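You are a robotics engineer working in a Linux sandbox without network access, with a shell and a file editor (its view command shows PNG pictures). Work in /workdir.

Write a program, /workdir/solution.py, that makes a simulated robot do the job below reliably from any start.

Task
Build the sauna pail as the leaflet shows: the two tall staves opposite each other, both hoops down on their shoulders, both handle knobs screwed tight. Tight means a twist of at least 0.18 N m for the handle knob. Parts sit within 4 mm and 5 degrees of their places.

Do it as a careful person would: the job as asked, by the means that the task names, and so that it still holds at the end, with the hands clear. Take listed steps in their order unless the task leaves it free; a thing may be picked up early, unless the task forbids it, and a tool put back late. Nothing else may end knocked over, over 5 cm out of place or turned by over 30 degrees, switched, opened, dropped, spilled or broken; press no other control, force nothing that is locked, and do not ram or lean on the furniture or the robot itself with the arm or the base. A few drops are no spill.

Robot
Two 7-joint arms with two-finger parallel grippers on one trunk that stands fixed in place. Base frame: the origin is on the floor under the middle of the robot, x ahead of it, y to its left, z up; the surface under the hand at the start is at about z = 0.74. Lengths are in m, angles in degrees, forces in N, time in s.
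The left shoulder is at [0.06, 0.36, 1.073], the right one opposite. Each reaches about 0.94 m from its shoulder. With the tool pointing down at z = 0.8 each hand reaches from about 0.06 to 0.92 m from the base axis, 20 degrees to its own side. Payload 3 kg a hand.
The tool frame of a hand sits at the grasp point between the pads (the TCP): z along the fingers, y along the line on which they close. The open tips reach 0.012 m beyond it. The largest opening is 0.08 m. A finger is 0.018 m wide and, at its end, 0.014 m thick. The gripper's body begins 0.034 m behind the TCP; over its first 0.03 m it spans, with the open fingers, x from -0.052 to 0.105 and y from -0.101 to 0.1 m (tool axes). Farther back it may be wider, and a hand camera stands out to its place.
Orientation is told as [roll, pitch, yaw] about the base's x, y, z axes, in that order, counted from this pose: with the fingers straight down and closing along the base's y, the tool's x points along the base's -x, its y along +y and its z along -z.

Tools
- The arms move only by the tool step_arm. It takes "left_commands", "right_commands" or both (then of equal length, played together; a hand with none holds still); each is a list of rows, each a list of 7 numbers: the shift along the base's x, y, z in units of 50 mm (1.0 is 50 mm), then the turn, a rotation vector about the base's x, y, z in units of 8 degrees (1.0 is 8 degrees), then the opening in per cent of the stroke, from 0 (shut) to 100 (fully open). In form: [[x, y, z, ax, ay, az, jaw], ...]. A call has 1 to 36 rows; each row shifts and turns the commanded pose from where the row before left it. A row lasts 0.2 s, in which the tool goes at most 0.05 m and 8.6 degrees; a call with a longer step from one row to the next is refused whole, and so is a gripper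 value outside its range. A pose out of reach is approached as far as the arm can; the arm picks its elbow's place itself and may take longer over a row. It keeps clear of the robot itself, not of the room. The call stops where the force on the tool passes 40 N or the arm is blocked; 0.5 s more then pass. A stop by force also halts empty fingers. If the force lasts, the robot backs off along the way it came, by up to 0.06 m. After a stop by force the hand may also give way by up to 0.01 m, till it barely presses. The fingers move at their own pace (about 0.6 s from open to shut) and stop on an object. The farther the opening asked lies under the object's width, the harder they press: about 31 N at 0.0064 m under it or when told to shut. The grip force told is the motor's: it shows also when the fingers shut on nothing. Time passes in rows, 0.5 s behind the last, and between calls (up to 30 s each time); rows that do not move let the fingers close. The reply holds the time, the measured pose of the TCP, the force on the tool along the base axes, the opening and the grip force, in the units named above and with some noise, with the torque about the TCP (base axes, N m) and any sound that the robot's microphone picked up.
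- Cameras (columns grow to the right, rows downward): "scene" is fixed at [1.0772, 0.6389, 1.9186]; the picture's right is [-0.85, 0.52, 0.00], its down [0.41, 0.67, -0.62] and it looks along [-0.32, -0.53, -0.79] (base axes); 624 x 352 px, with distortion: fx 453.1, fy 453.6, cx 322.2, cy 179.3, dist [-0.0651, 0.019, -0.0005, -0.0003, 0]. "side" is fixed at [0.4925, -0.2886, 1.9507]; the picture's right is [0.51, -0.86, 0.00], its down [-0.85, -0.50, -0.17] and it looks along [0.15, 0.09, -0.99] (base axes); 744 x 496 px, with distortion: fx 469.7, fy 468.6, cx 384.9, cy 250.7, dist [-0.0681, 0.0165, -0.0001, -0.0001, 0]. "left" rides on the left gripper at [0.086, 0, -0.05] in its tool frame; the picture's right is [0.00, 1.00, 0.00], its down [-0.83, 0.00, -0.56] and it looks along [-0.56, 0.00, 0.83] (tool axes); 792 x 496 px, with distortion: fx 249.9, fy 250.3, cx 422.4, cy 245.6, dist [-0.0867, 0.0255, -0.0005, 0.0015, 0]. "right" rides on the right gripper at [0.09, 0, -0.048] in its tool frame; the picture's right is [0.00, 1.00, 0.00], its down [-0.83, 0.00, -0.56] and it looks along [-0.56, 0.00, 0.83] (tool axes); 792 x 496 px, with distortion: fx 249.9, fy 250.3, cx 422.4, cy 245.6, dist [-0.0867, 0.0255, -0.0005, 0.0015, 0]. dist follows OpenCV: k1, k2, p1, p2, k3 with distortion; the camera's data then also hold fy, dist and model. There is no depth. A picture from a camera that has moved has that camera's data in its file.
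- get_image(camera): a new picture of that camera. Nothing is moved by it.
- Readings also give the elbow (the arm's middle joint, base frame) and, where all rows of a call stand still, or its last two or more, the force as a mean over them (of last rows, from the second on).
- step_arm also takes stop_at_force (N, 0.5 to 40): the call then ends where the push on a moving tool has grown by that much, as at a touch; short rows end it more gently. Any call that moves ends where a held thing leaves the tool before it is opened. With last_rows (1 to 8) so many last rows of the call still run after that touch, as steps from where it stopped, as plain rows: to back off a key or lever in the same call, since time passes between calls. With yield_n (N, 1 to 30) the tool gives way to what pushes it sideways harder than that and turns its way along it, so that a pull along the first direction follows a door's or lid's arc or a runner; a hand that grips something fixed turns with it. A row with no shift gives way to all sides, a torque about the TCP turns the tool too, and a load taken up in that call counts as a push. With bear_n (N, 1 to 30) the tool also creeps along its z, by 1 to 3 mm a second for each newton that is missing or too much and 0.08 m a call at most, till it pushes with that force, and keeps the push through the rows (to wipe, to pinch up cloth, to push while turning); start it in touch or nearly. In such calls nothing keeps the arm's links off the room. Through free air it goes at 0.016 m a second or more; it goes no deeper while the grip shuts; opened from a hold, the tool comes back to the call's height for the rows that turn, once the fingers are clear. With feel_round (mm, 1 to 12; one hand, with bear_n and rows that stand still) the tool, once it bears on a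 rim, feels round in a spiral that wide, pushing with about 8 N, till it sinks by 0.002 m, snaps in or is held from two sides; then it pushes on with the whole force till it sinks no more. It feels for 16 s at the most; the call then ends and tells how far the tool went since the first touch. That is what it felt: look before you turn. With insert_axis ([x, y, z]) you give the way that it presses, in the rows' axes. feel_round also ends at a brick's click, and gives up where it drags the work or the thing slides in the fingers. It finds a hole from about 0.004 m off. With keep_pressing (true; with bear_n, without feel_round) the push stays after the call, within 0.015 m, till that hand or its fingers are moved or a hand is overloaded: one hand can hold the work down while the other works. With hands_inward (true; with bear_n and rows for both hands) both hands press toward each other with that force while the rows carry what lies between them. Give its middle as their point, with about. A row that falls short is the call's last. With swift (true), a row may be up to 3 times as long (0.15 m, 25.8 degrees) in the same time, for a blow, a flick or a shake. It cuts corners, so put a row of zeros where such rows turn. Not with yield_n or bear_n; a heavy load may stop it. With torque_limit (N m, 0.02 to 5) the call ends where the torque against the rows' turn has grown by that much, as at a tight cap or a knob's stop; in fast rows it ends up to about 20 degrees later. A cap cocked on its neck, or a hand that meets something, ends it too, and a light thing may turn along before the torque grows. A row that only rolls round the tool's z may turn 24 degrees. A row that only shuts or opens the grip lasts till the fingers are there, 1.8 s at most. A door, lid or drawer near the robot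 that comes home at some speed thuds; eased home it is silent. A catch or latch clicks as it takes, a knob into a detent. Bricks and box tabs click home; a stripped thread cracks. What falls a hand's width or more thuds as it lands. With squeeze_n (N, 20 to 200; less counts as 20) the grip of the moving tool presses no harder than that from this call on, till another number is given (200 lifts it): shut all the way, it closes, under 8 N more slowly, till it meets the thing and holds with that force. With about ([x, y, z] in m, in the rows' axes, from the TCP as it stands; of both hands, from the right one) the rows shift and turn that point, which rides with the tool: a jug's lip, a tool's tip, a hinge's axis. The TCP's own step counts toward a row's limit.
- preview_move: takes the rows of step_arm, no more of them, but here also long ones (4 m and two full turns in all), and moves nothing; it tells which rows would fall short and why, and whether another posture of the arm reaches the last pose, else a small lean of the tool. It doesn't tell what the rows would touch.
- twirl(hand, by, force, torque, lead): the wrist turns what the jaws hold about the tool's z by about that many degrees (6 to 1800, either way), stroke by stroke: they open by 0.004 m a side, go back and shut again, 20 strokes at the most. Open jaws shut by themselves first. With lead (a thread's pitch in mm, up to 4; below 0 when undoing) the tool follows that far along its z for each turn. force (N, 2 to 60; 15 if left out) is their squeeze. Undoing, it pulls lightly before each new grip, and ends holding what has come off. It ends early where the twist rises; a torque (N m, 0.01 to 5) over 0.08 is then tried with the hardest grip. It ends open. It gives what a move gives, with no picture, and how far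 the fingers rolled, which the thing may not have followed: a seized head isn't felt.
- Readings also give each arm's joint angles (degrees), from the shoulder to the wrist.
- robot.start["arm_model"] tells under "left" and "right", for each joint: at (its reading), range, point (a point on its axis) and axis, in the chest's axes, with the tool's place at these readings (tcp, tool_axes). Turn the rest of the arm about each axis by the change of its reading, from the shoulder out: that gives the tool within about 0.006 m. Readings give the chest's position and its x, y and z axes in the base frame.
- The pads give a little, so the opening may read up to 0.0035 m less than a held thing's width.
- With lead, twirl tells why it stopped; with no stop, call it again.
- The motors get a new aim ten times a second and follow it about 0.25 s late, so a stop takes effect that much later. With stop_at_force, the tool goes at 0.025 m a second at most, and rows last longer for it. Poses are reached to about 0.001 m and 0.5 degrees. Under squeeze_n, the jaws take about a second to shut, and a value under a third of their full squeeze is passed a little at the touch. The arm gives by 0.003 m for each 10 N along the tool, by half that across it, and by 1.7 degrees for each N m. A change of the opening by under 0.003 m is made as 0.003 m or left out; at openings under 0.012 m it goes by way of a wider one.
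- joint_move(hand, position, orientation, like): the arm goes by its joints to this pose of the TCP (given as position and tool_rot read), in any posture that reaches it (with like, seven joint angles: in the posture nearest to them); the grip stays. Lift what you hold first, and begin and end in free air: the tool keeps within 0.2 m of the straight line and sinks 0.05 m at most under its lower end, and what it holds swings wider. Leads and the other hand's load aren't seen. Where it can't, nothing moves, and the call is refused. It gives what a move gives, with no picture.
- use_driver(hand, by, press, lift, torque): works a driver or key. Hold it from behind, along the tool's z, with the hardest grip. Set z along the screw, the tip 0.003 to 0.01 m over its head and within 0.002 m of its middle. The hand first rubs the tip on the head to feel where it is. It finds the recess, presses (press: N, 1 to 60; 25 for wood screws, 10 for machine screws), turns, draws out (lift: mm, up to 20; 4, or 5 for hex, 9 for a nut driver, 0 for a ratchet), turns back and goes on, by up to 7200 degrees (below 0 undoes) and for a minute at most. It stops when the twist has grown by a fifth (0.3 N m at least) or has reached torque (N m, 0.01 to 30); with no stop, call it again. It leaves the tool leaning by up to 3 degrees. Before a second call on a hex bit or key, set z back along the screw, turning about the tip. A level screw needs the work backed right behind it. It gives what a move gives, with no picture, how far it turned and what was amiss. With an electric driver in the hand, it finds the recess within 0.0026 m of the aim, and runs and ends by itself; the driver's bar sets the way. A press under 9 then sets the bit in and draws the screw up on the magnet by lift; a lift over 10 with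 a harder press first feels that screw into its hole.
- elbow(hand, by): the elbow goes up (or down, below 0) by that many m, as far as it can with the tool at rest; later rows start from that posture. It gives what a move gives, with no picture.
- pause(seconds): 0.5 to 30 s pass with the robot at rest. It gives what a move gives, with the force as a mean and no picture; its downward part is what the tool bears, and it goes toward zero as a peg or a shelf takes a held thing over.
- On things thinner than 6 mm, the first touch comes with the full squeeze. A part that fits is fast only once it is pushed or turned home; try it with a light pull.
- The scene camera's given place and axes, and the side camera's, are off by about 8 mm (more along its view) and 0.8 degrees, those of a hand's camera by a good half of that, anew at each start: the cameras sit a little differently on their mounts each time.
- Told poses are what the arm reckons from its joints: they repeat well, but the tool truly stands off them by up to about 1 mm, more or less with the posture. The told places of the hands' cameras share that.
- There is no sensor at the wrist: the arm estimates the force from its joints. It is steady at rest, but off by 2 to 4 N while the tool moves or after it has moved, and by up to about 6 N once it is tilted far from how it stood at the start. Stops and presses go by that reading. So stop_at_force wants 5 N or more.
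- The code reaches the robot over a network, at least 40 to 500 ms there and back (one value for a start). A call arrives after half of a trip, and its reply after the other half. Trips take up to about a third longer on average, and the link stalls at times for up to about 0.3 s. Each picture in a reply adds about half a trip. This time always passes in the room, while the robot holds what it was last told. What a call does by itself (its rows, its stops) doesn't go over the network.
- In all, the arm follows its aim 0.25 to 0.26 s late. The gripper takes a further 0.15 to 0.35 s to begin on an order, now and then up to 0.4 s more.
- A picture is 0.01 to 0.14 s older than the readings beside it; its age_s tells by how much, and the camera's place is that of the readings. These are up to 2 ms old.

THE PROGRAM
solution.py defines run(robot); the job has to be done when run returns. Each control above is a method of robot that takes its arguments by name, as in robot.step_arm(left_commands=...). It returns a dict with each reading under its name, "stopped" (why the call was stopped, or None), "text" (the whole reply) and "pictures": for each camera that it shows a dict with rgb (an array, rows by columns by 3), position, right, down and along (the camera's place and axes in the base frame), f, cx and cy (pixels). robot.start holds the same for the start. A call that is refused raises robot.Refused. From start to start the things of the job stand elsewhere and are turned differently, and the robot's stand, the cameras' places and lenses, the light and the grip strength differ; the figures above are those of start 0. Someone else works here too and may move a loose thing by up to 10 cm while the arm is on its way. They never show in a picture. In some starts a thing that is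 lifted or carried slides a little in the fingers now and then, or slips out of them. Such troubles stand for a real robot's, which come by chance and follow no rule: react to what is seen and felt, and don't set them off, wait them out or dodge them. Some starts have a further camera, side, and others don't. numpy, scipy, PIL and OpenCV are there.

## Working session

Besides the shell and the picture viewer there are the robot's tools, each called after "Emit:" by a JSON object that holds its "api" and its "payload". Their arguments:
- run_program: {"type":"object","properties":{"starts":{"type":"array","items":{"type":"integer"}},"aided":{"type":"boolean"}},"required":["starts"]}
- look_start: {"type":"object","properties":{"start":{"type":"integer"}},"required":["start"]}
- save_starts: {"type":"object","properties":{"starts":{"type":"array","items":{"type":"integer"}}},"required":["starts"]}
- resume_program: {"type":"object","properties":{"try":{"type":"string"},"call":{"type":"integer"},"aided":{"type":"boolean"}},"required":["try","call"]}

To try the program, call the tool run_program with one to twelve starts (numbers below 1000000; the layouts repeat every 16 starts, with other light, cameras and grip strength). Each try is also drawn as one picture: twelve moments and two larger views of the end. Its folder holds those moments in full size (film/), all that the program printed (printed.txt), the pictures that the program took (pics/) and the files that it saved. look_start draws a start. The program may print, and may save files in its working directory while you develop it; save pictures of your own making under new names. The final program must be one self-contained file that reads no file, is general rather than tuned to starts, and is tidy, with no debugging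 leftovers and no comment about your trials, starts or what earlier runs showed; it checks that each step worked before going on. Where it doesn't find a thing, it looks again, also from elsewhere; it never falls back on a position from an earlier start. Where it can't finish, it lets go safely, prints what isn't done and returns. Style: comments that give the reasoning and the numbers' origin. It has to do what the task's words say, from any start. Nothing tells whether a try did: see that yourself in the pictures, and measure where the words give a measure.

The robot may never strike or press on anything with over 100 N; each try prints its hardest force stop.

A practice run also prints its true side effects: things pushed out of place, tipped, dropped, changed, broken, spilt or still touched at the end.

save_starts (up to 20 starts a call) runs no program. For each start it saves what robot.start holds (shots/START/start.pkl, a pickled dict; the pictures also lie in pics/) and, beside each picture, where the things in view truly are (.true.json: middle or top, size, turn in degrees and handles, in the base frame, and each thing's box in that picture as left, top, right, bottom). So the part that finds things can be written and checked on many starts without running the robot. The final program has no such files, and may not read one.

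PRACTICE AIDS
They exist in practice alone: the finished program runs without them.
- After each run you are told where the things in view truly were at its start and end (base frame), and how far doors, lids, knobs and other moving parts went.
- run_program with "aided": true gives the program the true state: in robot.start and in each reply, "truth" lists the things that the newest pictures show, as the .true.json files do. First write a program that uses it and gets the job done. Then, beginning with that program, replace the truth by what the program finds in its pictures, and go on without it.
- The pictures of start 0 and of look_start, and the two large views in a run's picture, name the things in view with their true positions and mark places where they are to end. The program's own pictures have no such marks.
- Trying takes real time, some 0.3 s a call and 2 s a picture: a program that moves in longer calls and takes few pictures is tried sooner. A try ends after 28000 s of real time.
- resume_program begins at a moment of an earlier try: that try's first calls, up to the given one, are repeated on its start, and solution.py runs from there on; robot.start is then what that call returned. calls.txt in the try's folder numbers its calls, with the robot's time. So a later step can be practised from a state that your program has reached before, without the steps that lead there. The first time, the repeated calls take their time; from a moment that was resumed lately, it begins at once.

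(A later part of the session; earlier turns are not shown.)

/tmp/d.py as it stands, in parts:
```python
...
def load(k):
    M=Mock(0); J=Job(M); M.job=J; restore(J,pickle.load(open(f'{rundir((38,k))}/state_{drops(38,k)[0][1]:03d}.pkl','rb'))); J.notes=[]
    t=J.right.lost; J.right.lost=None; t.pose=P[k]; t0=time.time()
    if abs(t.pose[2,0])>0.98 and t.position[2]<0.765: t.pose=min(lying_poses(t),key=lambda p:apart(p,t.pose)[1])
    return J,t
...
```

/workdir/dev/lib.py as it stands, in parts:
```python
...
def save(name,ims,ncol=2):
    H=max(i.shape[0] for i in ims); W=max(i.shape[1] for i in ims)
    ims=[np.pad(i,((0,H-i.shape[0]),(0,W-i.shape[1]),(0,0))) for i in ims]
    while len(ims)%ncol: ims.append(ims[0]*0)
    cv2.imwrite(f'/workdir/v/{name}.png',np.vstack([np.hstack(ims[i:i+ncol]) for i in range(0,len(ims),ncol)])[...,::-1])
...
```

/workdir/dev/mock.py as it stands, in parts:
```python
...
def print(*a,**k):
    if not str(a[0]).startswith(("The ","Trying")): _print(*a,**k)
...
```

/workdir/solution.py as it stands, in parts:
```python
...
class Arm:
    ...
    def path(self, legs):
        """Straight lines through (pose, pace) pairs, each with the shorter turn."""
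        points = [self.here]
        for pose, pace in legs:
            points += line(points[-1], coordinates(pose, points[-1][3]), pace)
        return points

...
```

View /tmp/end049_0.png

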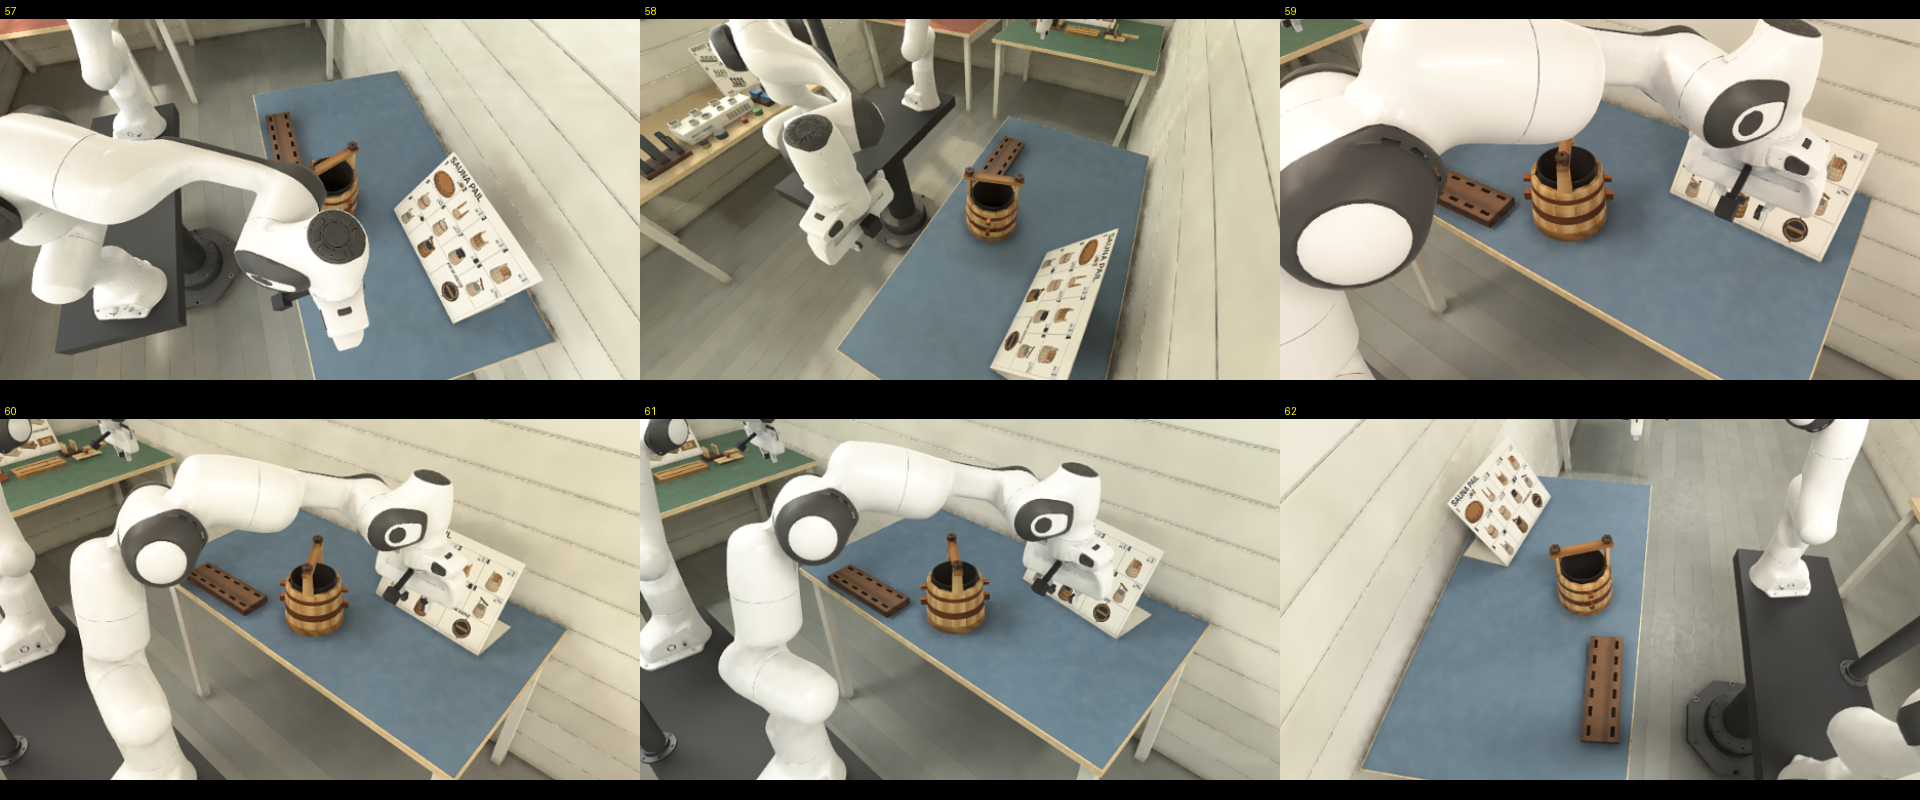

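View /tmp/end049_1.png

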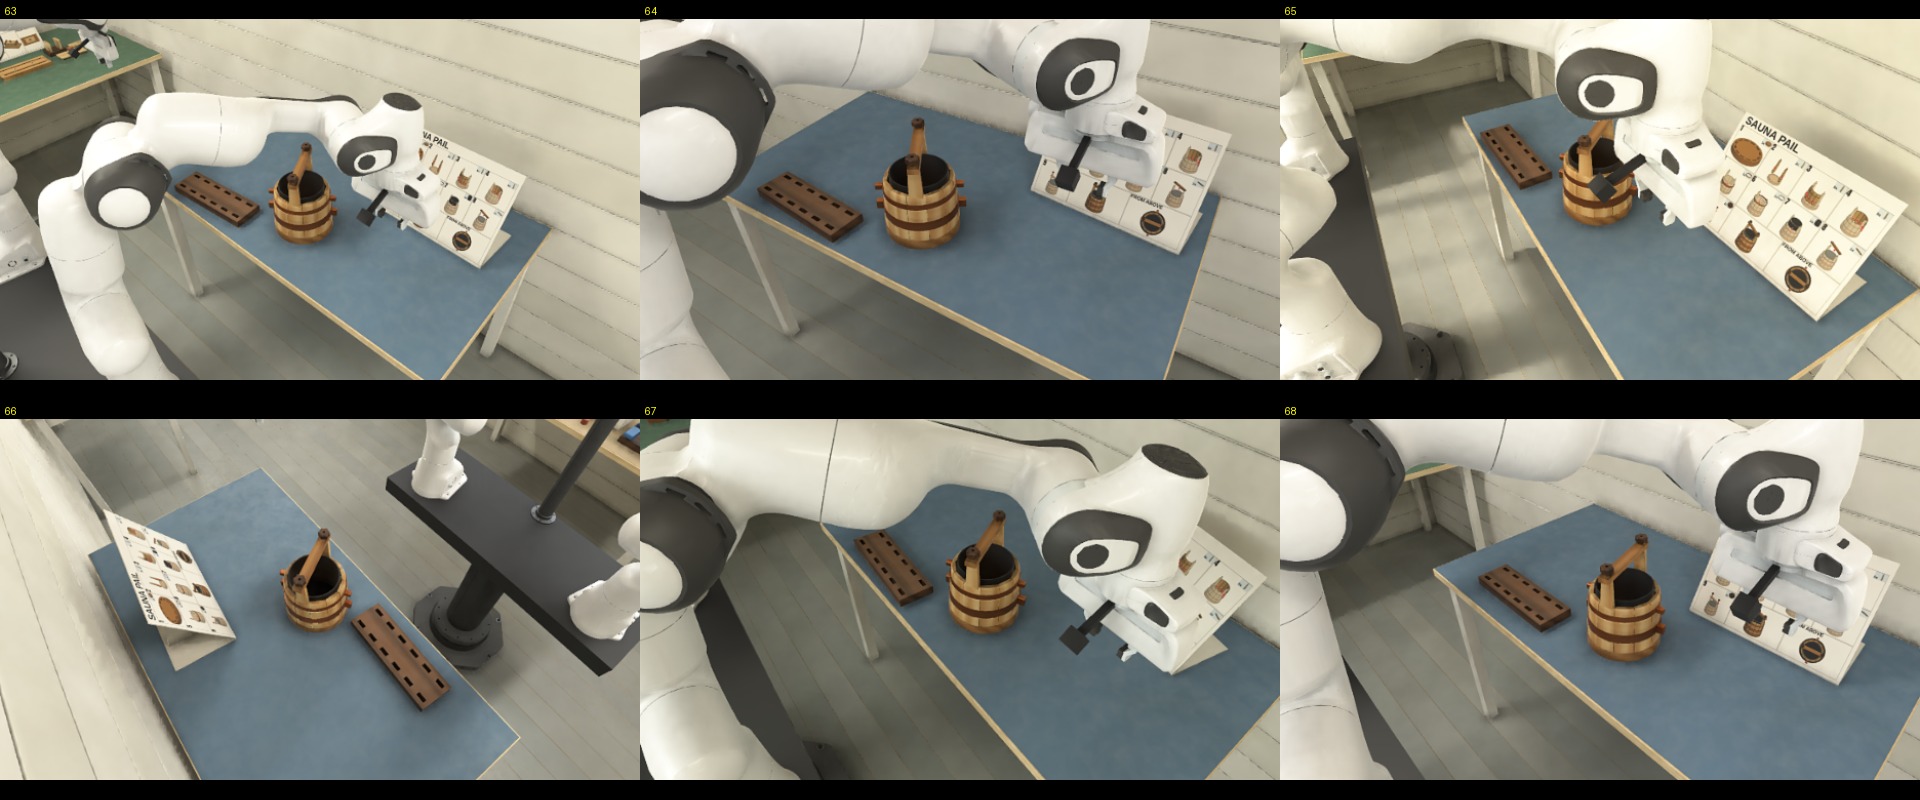

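```bash
cd /workdir; python - <<'E'
from PIL import Image, ImageDraw
import glob,os
M=Image.new('RGB',(4*495,3*310))
for i,k in enumerate(range(57,69)):
    fs=sorted(glob.glob(f'runs/049_start{k}/pics/*.png'))
    im=Image.open(fs[-1]).convert('RGB').resize((495,310),Image.LANCZOS)
    ImageDraw.Draw(im).text((5,5),f'{k} {os.path.basename(fs[-1])}',fill=(255,255,0))
    M.paste(im,((i%4)*495,(i//4)*310))
M.save('/tmp/last049.png')
E
sed -n 1700,1760p solution.py; grep -n "def " solution.py | sed -n 1,400p | tail -70
```

```text
    def choose_site(self):
        """The least shift of the bottom after which the job can be done, small things aside.
        It is aimed 15 mm nearer than it need be, since it lags behind the fingers that draw it."""
        start, small = self.pail.pose, [self.bar] + self.knobs
        room = self.room([self.pail] + small)
        poses = (pose for pose in self.free_places(self.pail, pitch=0.0125, despite=small)
                 if np.linalg.norm((pose[:3, 3] - self.right.shoulder)[:2]) < NEAR_ENOUGH - 0.015
                 and room.gaps((BOTTOM, step) for step in sliding(start, pose)).min() > 0)
        for pose in itertools.chain([start], itertools.islice(poses, 60)):
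            self.pail.pose = placed(start, pose[:3, 3])
            good = self.choose_handle()
            self.pail.pose = placed(self.pail.pose, start[:3, 3])
            if good:
                return (pose - start)[:3, 3] * (1, 1, 0)
        raise Trouble("there is no place for the pail within reach")

    def prepare(self):
        """Once the staves stand, the hand can't get at the bottom, nor at small things close to it."""
        shift = self.choose_site()
        for part in [self.bar] + self.knobs:
            self.make_room(part, shift)
        if shift.any():
            away = (self.pail.position - self.right.shoulder) * (1, 1, 0)
            nearer = np.clip(np.linalg.norm(away) - 0.75, 0, 0.06)  # than the middle, if that is out of reach
            spot = self.pail.position - nearer * unit(away) + (BOTTOM_HEIGHT + FINGERTIP) * UP
            presses = [Grip(inverse(self.pail.pose) @ tool(spot, bearing(away) + turn), 0, 0.06, abs(turn) / 180)
                       for turn in range(-180, 180, 30)]
            drawn = self.draw(self.pail, shifted(self.pail.pose, shift), self.ways_now(self.pail, presses))
            if not (drawn and self.choose_handle()):
                raise Trouble("the pail's bottom is out of reach")
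        self.site = self.pail.pose

    def draw(self, thing, goal, ways):
        """Slides a flat thing along under two fingertips, if one of the ways will do all along."""
        room, steps = self.room([thing]), sliding(thing.pose, goal)
        good = (way for way in ways if all(self.effort(way.arm, step, way.grip, room) < np.inf for step in steps[::-1]))
        way = next(good, None)
        if way is None:
            return False
        arm, shift = self.use(way.arm), (goal - thing.pose)[:3, 3] * (1, 1, 0)
        arm.opening = way.grip.opening
        self.travel(arm, shifted(thing.pose @ way.grip.pose, 0.025 * UP))
        self.confirm(arm, thing, [arm.look()])
        # The arm gives 3 mm for 10 N, which is more than the bottom weighs; 2 mm are for errors.
        # It has to creep up to the touch, or its own mass strikes with 40 N.
        pose = shifted(thing.pose @ way.grip.pose, -0.005 * UP)
        arm.feel(arm.path([(shifted(pose, 0.009 * UP), FINE), (pose, 0.0012), (shifted(pose, shift), FINE)]))
        thing.pose = shifted(thing.pose, (arm.position - pose[:3, 3]) * (1, 1, 0))  # as far as it got
        arm.go((shifted(arm.pose, 0.1 * UP), NEAR), rest=1)
        if not self.track(thing, [arm.look()], reach=0.008):
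            arm.lost, arm.grip, arm.source, arm.target = thing, way.grip, thing.place, thing.place
            raise Trouble(f"the {thing.name} has not come along")
        return True

    def draw_out(self, stave, ways, room):
        """Draws a stave that is hemmed in to the nearest place where one of the ways will do among the
        room's things. Its ends may overhang the table's edge."""
        now, presses = self.room([stave]), self.ways_now(stave, press_grips(stave.shape))
        flat = min(lying_poses(stave), key=lambda pose: apart(pose, stave.pose)[1])
        for far, angle in itertools.product(np.arange(0.02, 0.25, 0.02), range(0, 360, 15)):
1270:    def close_on(self, arm, thing, grip):
1285:    def pick(self, arm, thing, grip, target, lift=0.05):
1295:    def release(self, arm, place):
1300:    def holding(arm, seat, offset=(0, 0, 0), yaw=0):
1304:    def suits(self, arm, seat):
1313:    def watch(self, arm, seat):
1321:    def lower(self, arm, seat, stops, surveyed=False):
1328:        def look():
1353:    def put_down(self, arm, place):
1363:    def over_table(self, points):
1366:    def free_places(self, thing, turns=(0,), rests=UPRIGHT, pitch=0.025, despite=()):
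1379:def stave_grips(tall):
1388:def ear_grips(radius, z, leans):
1394:def wall_grips(radius, z, turns, leans):
1400:def bar_grips(offsets, leans):
1406:def knob_grips(pitch, leans):
1412:def lobe_grips(leans_and_heights):
1419:def roll_of(thing):
1424:def levelled(thing, grips):
1429:def tips_at(pose, height):
1434:def lying_grips(shape):
1445:def press_grips(shape):
1494:    def __init__(self, robot):
1511:    def filled(self):
1516:    def seats(self, part):
1526:    def new_starts(self, stave):
1538:    def overview(self):
1548:    def find_parts(self):
1576:    def neck_seen(self, stave, views):
1580:    def calibrate(self, arm, thing, angles, views=()):
1593:    def use(self, arm):
1604:    def sites(self):
1607:    def plan_staves(self):
1627:        def best(taken):
1648:    def room_for(self, part):
1656:    def ways(self, part):
1664:    def ways_now(self, thing, grips):
1671:    def cheapest(self, ways, pose, room):
1680:    def can_finish(self):
1686:    def choose_handle(self):
1701:    def choose_site(self):
1717:    def prepare(self):
1733:    def draw(self, thing, goal, ways):
1755:    def draw_out(self, stave, ways, room):
1767:    def make_room(self, part, shift=np.zeros(3)):
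1780:    def lay_ready(self, part, ways, room, rests, alone=False):
1783:        def way_from(pose):
1802:    def next_stave(self):
1818:    def fetch(self, part):
1825:    def seated(self, part):
1828:    def insert(self, part):
1839:    def set_part(self, part):
1850:    def side_views(self, arm):
1855:    def survey(self, arm, seat, offsets, slots):
1867:    def start_knob(self, knob, slot):
1889:    def grip_knob(self, knob):
1898:    def find_knob(self, knob, seat):
1915:    def set_knob(self, knob):
1937:    def tighten(self, knob):
1955:    def inspect(self):
1962:    def put_back(self, arm):
1968:    def rescue(self, stave):
1971:        def free(room, alone):
1984:    def tow_back(self):
2003:    def locate(self, arm):
2021:    def attempt(self, step, *arguments):
2040:    def finish(self):
2057:    def build(self):
2068:    def undone(self):
2073:def run(robot):
```

View /tmp/last049.png

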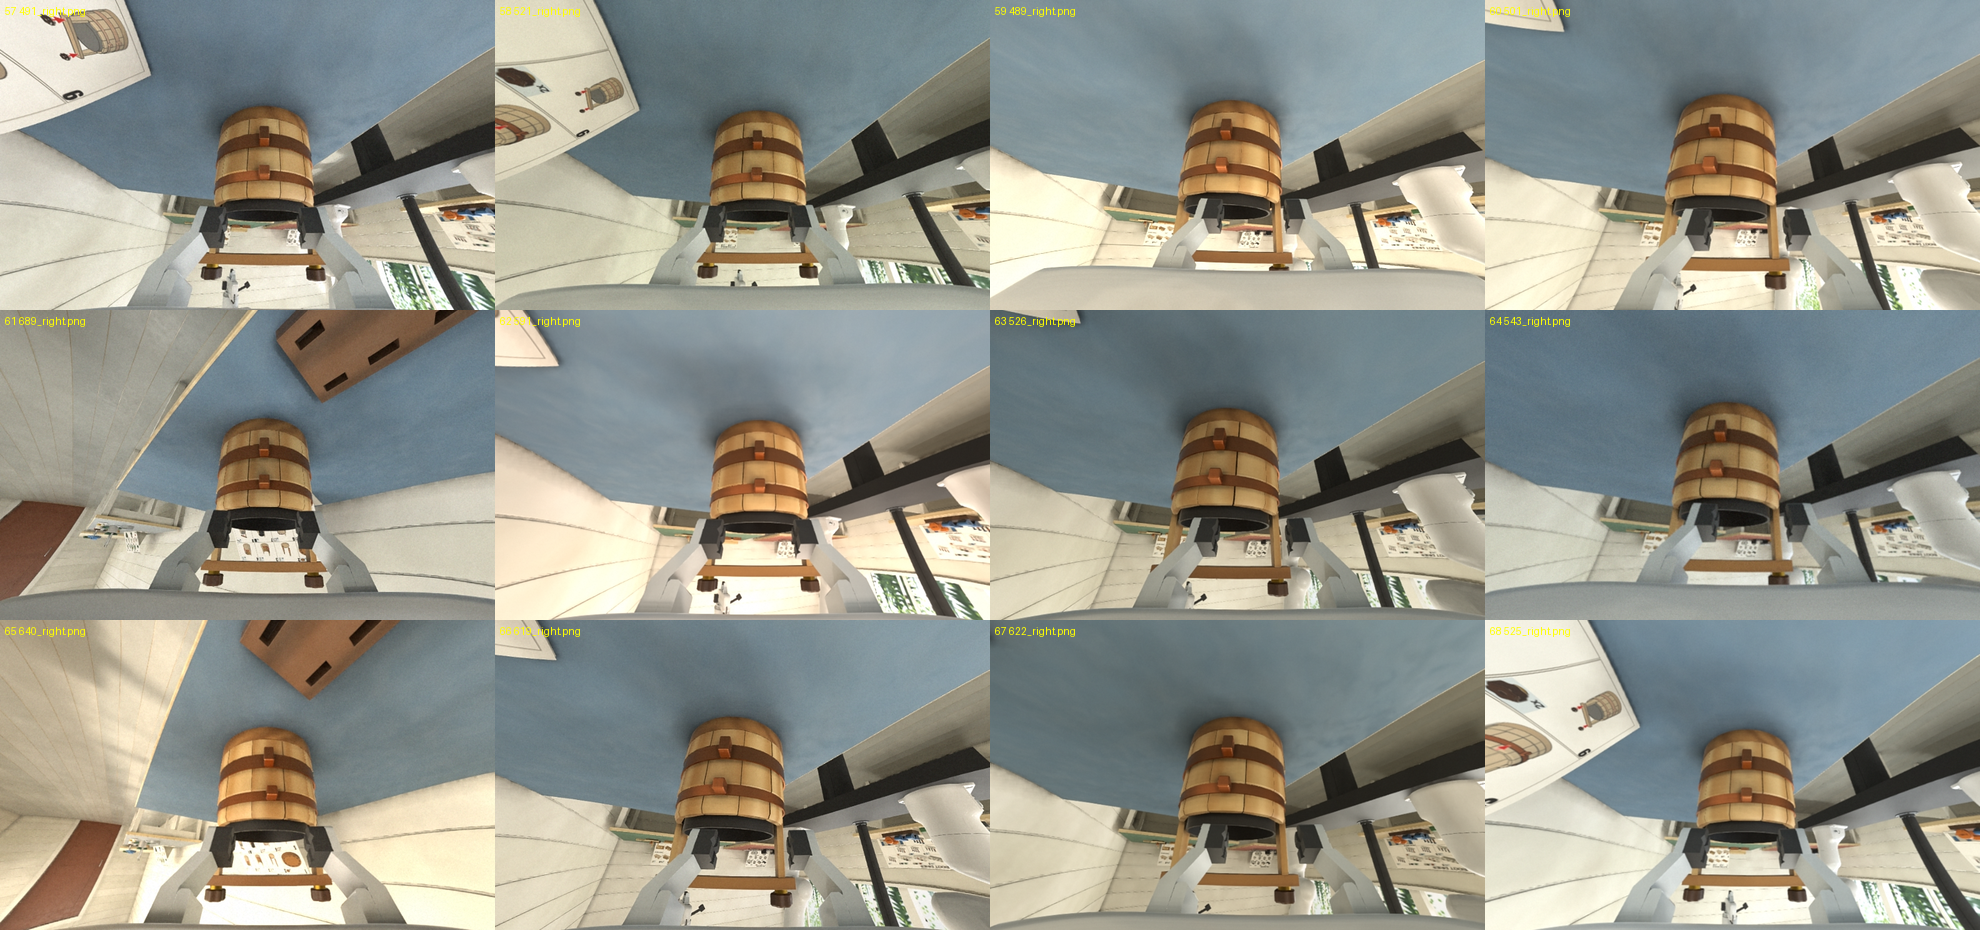

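```bash
cd /workdir; ls runs/049_start58/pics | grep png | head -16; python - <<'E'
from PIL import Image, ImageDraw
import glob,os,json
fs=sorted(glob.glob('runs/049_start58/pics/*.png'))
sel=fs[:16]
M=Image.new('RGB',(4*495,4*310))
for i,f in enumerate(sel):
    im=Image.open(f).convert('RGB').resize((495,310),Image.LANCZOS)
    ImageDraw.Draw(im).text((5,5),os.path.basename(f),fill=(255,0,0))
    M.paste(im,((i%4)*495,(i//4)*310))
    j=f[:-4]+'.json'
    if os.path.exists(j):
        d=json.load(open(j)); print(os.path.basename(f), d.get('position'))
M.save('/tmp/s58.png')
E
grep -n "def feel" -A22 solution.py; sed -n 2018,2085p solution.py
```

```text
000_left.png
000_right.png
000_scene.png
000_side.png
006_right.png
009_right.png
011_right.png
014_right.png
017_right.png
021_right.png
025_right.png
029_right.png
034_right.png
037_right.png
042_right.png
044_right.png
000_left.png [0.4779, 0.2588, 1.0498]
000_right.png [0.4233, -0.2263, 1.082]
000_scene.png [0.9661, -0.8274, 1.6244]
000_side.png [0.4641, -0.1475, 1.8924]
006_right.png [0.514, -0.4487, 1.1608]
009_right.png [0.6705, -0.1173, 1.1617]
011_right.png [0.5156, 0.0349, 1.1619]
014_right.png [0.7156, -0.2847, 1.1616]
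017_right.png [0.8181, -0.2211, 0.8877]
021_right.png [0.7414, -0.2912, 0.9221]
025_right.png [0.7068, -0.134, 0.8804]
029_right.png [0.5818, -0.3055, 0.8408]
034_right.png [0.5826, -0.3055, 0.8553]
037_right.png [0.5566, -0.4059, 0.836]
042_right.png [0.5562, -0.4074, 0.8426]
044_right.png [0.5723, -0.3955, 0.8469]
928:    def feel(self, path, **options):
929-        """A move that may well be stopped or held up."""
930-        if not self.step(self.rows(path), **options):
931-            self.ease(path[-1])
932-
933-    def ease(self, aim):
934-        """An arm that is held up short of its aim keeps pushing, and later rows would count from the aim."""
935-        rest = self.position - aim[:3]
936-        if np.linalg.norm(rest) > 0.004:
937-            self.step(self.rows([aim] + line(aim, np.r_[self.position, aim[3:]], NEAR)))
938-
939-    def set_opening(self, opening):
940-        self.opening = opening
941-        self.step(self.still(2))
942-
943-    def look(self):
944-        picture = self.robot.get_image(camera=self.name)["pictures"][self.name]
945-        self.pose = camera_pose(picture) @ inverse(self.camera)  # the newest reading of the tool
946-        return View(picture, self)
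947-
948-
949-# ------------------------------------------------------------------ the bench
950-# What is known of the things, and the skills that all steps share: travel, look, pick and place.
                raise Trouble(f"the {thing.name} is not to be found")
        arm.lost = None

    def attempt(self, step, *arguments):
        """Each try at a step begins with empty hands, and with every thing's place known."""
        for failures in range(TRIES):
            self.last_resort = failures >= 2
            try:
                for arm in (self.left, self.right):
                    if arm.held is not None:
                        self.put_back(arm)
                    if arm.lost is not None:
                        self.locate(arm)
                moved = self.filled and apart(self.pail.pose, self.site)[0] > 0.015
                if moved and (self.last_resort or not self.can_finish()):
                    self.tow_back()
                return step(*arguments)
            except (Trouble, self.robot.Refused) as trouble:
                if failures == TRIES - 1:
                    raise
                print(f"Trying again, as {trouble}.")

    def finish(self):
        """Sets down what is still held, and takes both hands clear."""
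        for arm in (self.left, self.right):
            with suppress(Trouble, self.robot.Refused):
                if arm.held is not None:
                    self.put_back(arm)
            for place in itertools.islice(self.free_places(arm.held), 0, 40, 8) if arm.held else []:
                with suppress(Trouble, self.robot.Refused):
                    if arm.held is not None:
                        self.put_down(arm, Place(place))
            with suppress(Trouble, self.robot.Refused):
                arm.held = None
                arm.set_opening(max(arm.opening, 0.04))
                self.park(arm)

    # -------------------------------------------------------------- the order of work

    def build(self):
        if not self.right.calibrated:
            self.attempt(self.find_parts)
        while len(self.filled) < 12:
            self.attempt(self.next_stave)
        for part in self.parts:
            if part not in self.done:
                self.attempt(self.set_knob if part in self.knobs else self.set_part, part)
        for part in self.attempt(self.inspect):
            self.done.remove(part)

    def undone(self):
        missing = 12 - len(self.filled)
        return [f"{missing} of the staves"] * (missing > 0) + [f"the {part.name}" for part in self.parts if part not in self.done]


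def run(robot):
    job = Job(robot)
    try:
        job.build()
    except Exception as error:  # whatever it is, the hands have to let go and come clear
        print(f"Stopped: {error}.")
    job.finish()
    undone = job.undone()
    print(f"Not done: {', '.join(undone)}." if undone else "The pail is built.")
```

View /tmp/s58.png

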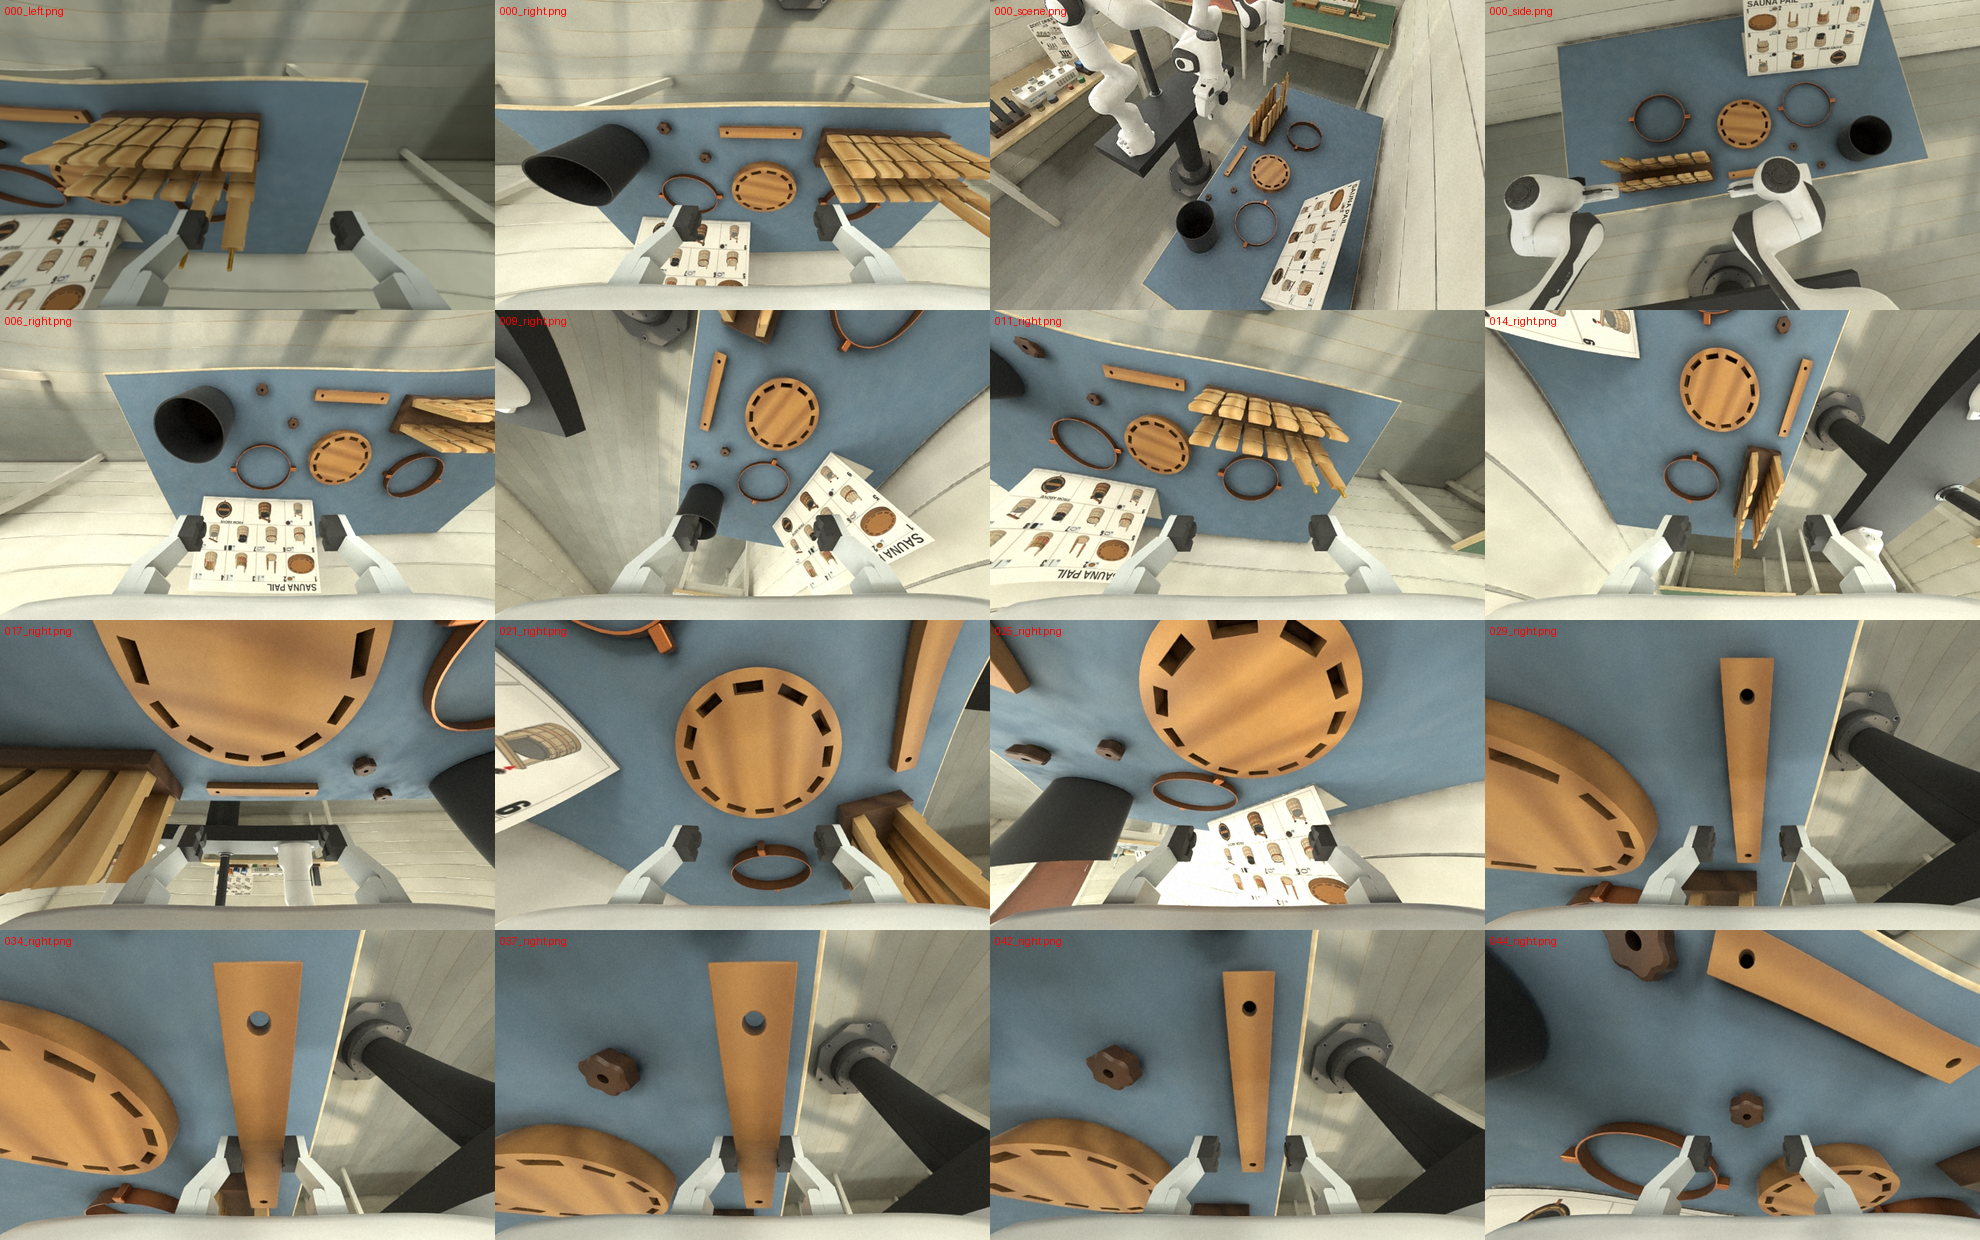

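```bash
cd /workdir; sed -n 40,75p runs/049_start58/calls.txt | tr '\n' ';'; echo; python - <<'E'
from PIL import Image, ImageDraw
import glob,os,json
fs=sorted(glob.glob('runs/049_start58/pics/*.png'))
sel=fs[16:28]
M=Image.new('RGB',(4*495,3*310))
for i,f in enumerate(sel):
    im=Image.open(f).convert('RGB').resize((495,310),Image.LANCZOS)
    ImageDraw.Draw(im).text((5,5),os.path.basename(f),fill=(255,0,0))
    M.paste(im,((i%4)*495,(i//4)*310))
    j=f[:-4]+'.json'
    if os.path.exists(j):
        d=json.load(open(j)); print(os.path.basename(f), d.get('position'))
M.save('/tmp/s58b.png')
E
```

```text
40 115.5 s get_image;41 117.9 s step_arm;42 119.7 s step_arm;43 121.5 s step_arm;44 121.6 s get_image;45 124.4 s step_arm;46 124.5 s get_image;47 128.1 s step_arm;48 130.8 s step_arm;49 130.9 s get_image;50 134.6 s step_arm;51 134.6 s get_image;52 141.3 s step_arm;53 142.3 s step_arm;54 145.0 s step_arm;55 145.1 s get_image;56 152.9 s step_arm;57 153.0 s get_image;58 155.9 s step_arm;59 157.3 s step_arm;60 160.9 s step_arm;61 161.2 s get_image;62 167.8 s step_arm;63 169.6 s step_arm;64 169.7 s get_image;65 173.7 s step_arm;66 173.7 s get_image;67 177.8 s step_arm;68 177.8 s get_image;69 180.8 s step_arm;70 188.6 s step_arm;71 189.8 s step_arm;72 189.8 s get_image;73 192.7 s step_arm;74 194.1 s step_arm;75 197.7 s step_arm;
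049_right.png [0.5737, -0.3971, 0.8572]
051_right.png [0.5492, -0.4209, 0.8353]
056_right.png [0.5475, -0.4207, 0.8431]
059_right.png [0.6856, -0.2283, 0.8568]
062_right.png [0.6852, -0.2279, 0.9312]
065_right.png [0.6854, -0.228, 0.8566]
070_right.png [0.639, -0.2378, 0.932]
073_right.png [0.6657, 0.0668, 1.0217]
077_right.png [0.665, 0.0665, 1.12]
081_right.png [0.68, -0.3393, 1.0159]
084_right.png [0.6781, -0.3408, 0.9806]
086_right.png [0.6841, -0.3393, 0.9555]
```

View /tmp/s58b.png

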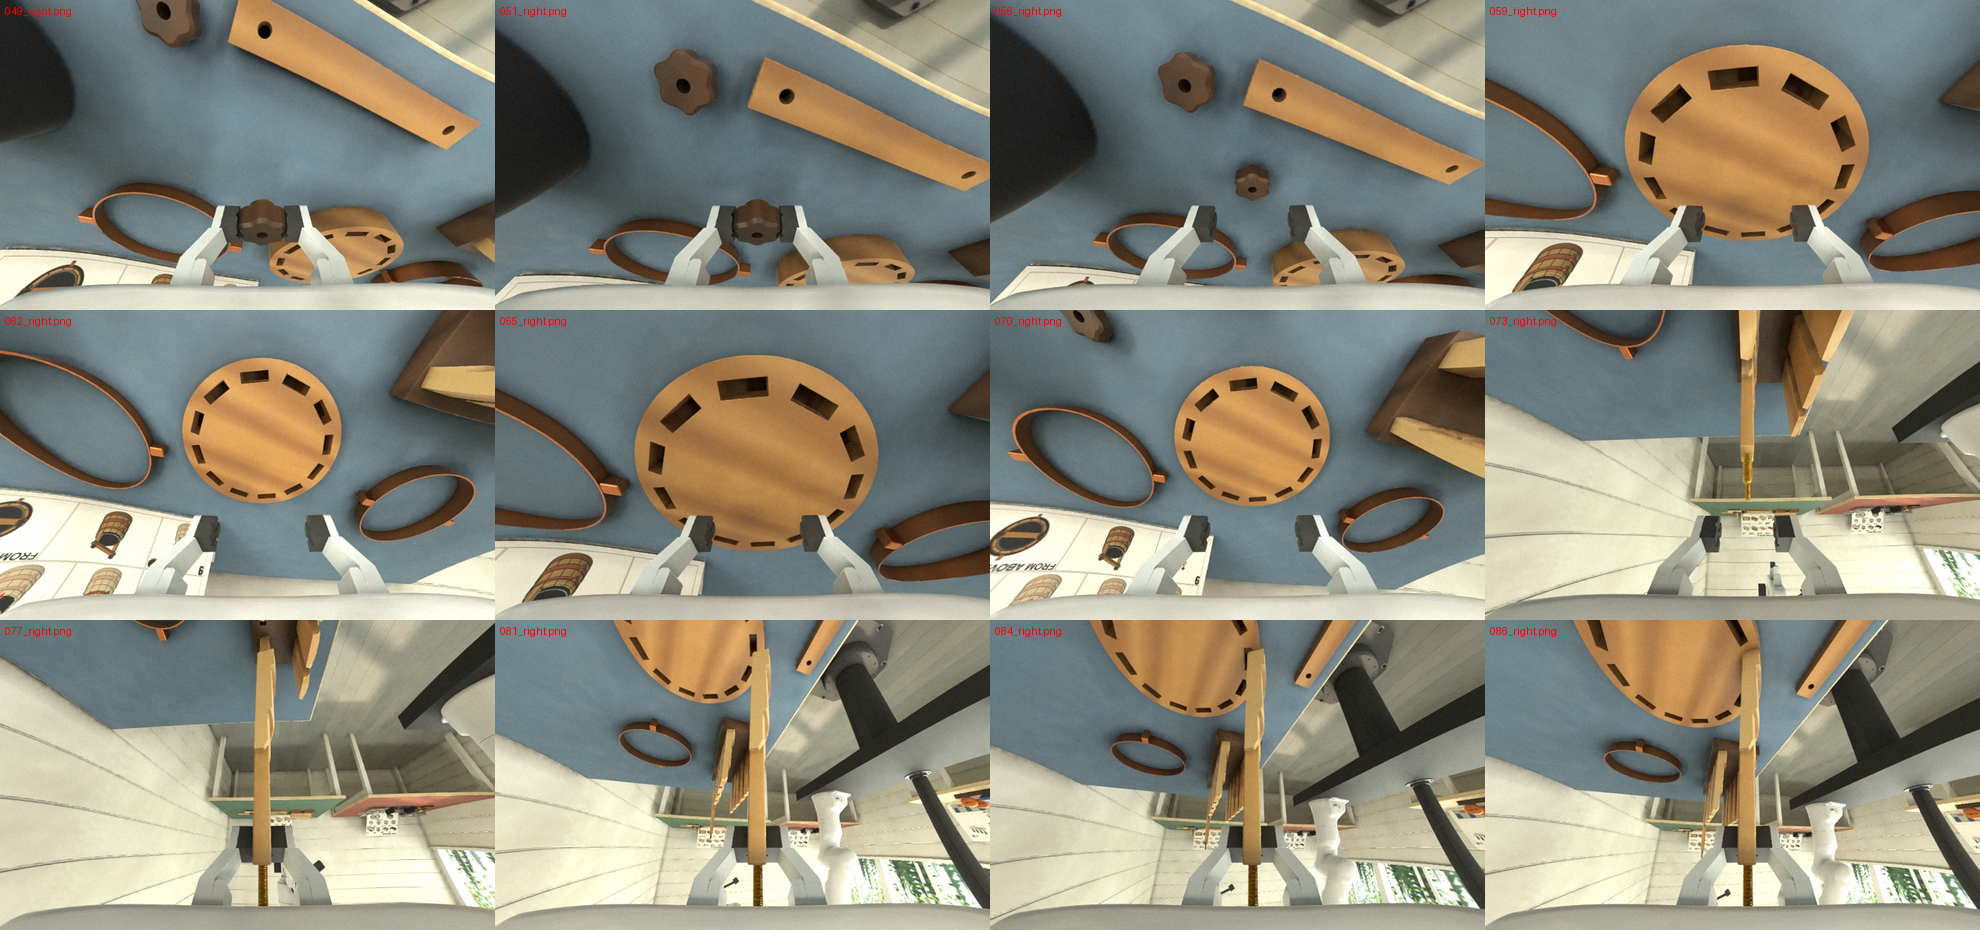

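```bash
cd /workdir; cmp solution.py dev/solution_v9.py && cat > solution.py <<'E'
def run(robot):
    print(robot.start.get("stopped"))
    print(robot.start.get("text"))
E
```

```text
(no output)
```

Emit:
{"api": "resume_program", "payload": {"try": "runs/049_start58", "call": 47}}

```text
start 58: the program ran to its end; ended at 128 s after 0 calls; force stops 1, the hardest at 40 N; side effects: none; picture: runs/050_start58/film.png
truly, at the start (base frame, m): pail bottom middle [0.77, -0.212, 0.754], turned -104.0 degrees; tall handle stave middle [0.665, 0.218, 0.866], turned 88.0 degrees; short stave middle [0.59, -0.045, 0.819], turned 88.0 degrees; short stave middle [0.592, 0.008, 0.819], turned 88.0 degrees; short stave middle [0.594, 0.061, 0.819], turned 88.0 degrees; short stave middle [0.595, 0.114, 0.819], turned 88.0 degrees; short stave middle [0.597, 0.167, 0.819], turned 88.0 degrees; tall handle stave middle [0.663, 0.165, 0.866], turned 88.0 degrees; short stave middle [0.599, 0.22, 0.819], turned 88.0 degrees; short stave middle [0.656, -0.047, 0.819], turned 88.0 degrees; short stave middle [0.658, 0.006, 0.819], turned 88.0 degrees; short stave middle [0.66, 0.059, 0.819], turned 88.0 degrees; short stave middle [0.661, 0.112, 0.819], turned 88.0 degrees; wide hoop middle [0.848, 0.083, 0.752], turned -97.0 degrees; narrow hoop middle [0.81, -0.45, 0.747], turned -90.0 degrees; pail liner middle [0.627, -0.596, 0.809], turned -87.0 degrees
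truly, at the end (base frame, m): pail bottom middle [0.77, -0.212, 0.754], turned -104.0 degrees; tall handle stave middle [0.665, 0.218, 0.866], turned 88.0 degrees; short stave middle [0.59, -0.045, 0.819], turned 88.0 degrees; short stave middle [0.592, 0.008, 0.819], turned 88.0 degrees; short stave middle [0.594, 0.061, 0.819], turned 88.0 degrees; short stave middle [0.595, 0.114, 0.819], turned 88.0 degrees; short stave middle [0.597, 0.167, 0.819], turned 88.0 degrees; tall handle stave middle [0.663, 0.165, 0.866], turned 88.0 degrees; short stave middle [0.599, 0.22, 0.819], turned 88.0 degrees; short stave middle [0.656, -0.047, 0.819], turned 88.0 degrees; short stave middle [0.658, 0.006, 0.819], turned 88.0 degrees; short stave middle [0.66, 0.059, 0.819], turned 88.0 degrees; short stave middle [0.661, 0.112, 0.819], turned 88.0 degrees; wide hoop middle [0.848, 0.083, 0.752], turned -97.0 degrees; narrow hoop middle [0.81, -0.45, 0.747], turned -90.0 degrees; pail liner middle [0.627, -0.596, 0.809], turned -87.0 degrees
stopped in row 15 (right hand): the force on the tool passed its limit at 40 N (the readings are from after the stop); the commanded pose is now the measured one
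clock: 128.1
left_position: [0.6005, 0.6301, 1.1095]
left_tool_rot: [0.0, 0.0, 0.0]
left_contact_force: [-0.4, 0.1, -0.5]
left_moment: [0.08, -0.06, 0.04]
left_gripper_width: 0.0799
left_gripper_force: 0.1
left_joint angles: [-11.2, 8.7, -16.4, 102.1, 2.6, 69.6, -28.3]
left_elbow: [0.179, 0.4071, 1.373]
right_position: [0.7701, -0.2105, 0.7803]
right_tool_rot: [0.0, -0.1, 11.8]
right_contact_force: [1.2, -0.2, 0.8]
right_moment: [0.13, 0.12, 0.07]
right_gripper_width: 0.0603
right_gripper_force: 0.0
right_joint angles: [19.7, 54.3, -10.0, 80.0, 11.2, 46.7, -5.8]
right_elbow: [0.3511, -0.2711, 1.1921]
right joints allow a turn about the tool's z of: [140.0, -230.0]
chest position: [-0.0001, -0.0001, 1.073]
chest axes: [[1.0, 0.0, 0.0], [0.0, 1.0, 0.0], [0.0, 0.0, 1.0]]
stops so far: 1, the hardest at 40 N
stopped in row 15 (right hand): the force on the tool passed its limit at 40 N (the readings are from after the stop); the commanded pose is now the measured one
```

```bash
cd /workdir; cp dev/solution_v9.py solution.py; cmp solution.py runs/049_start58/solution.py && echo restored
```

```text
restored
```

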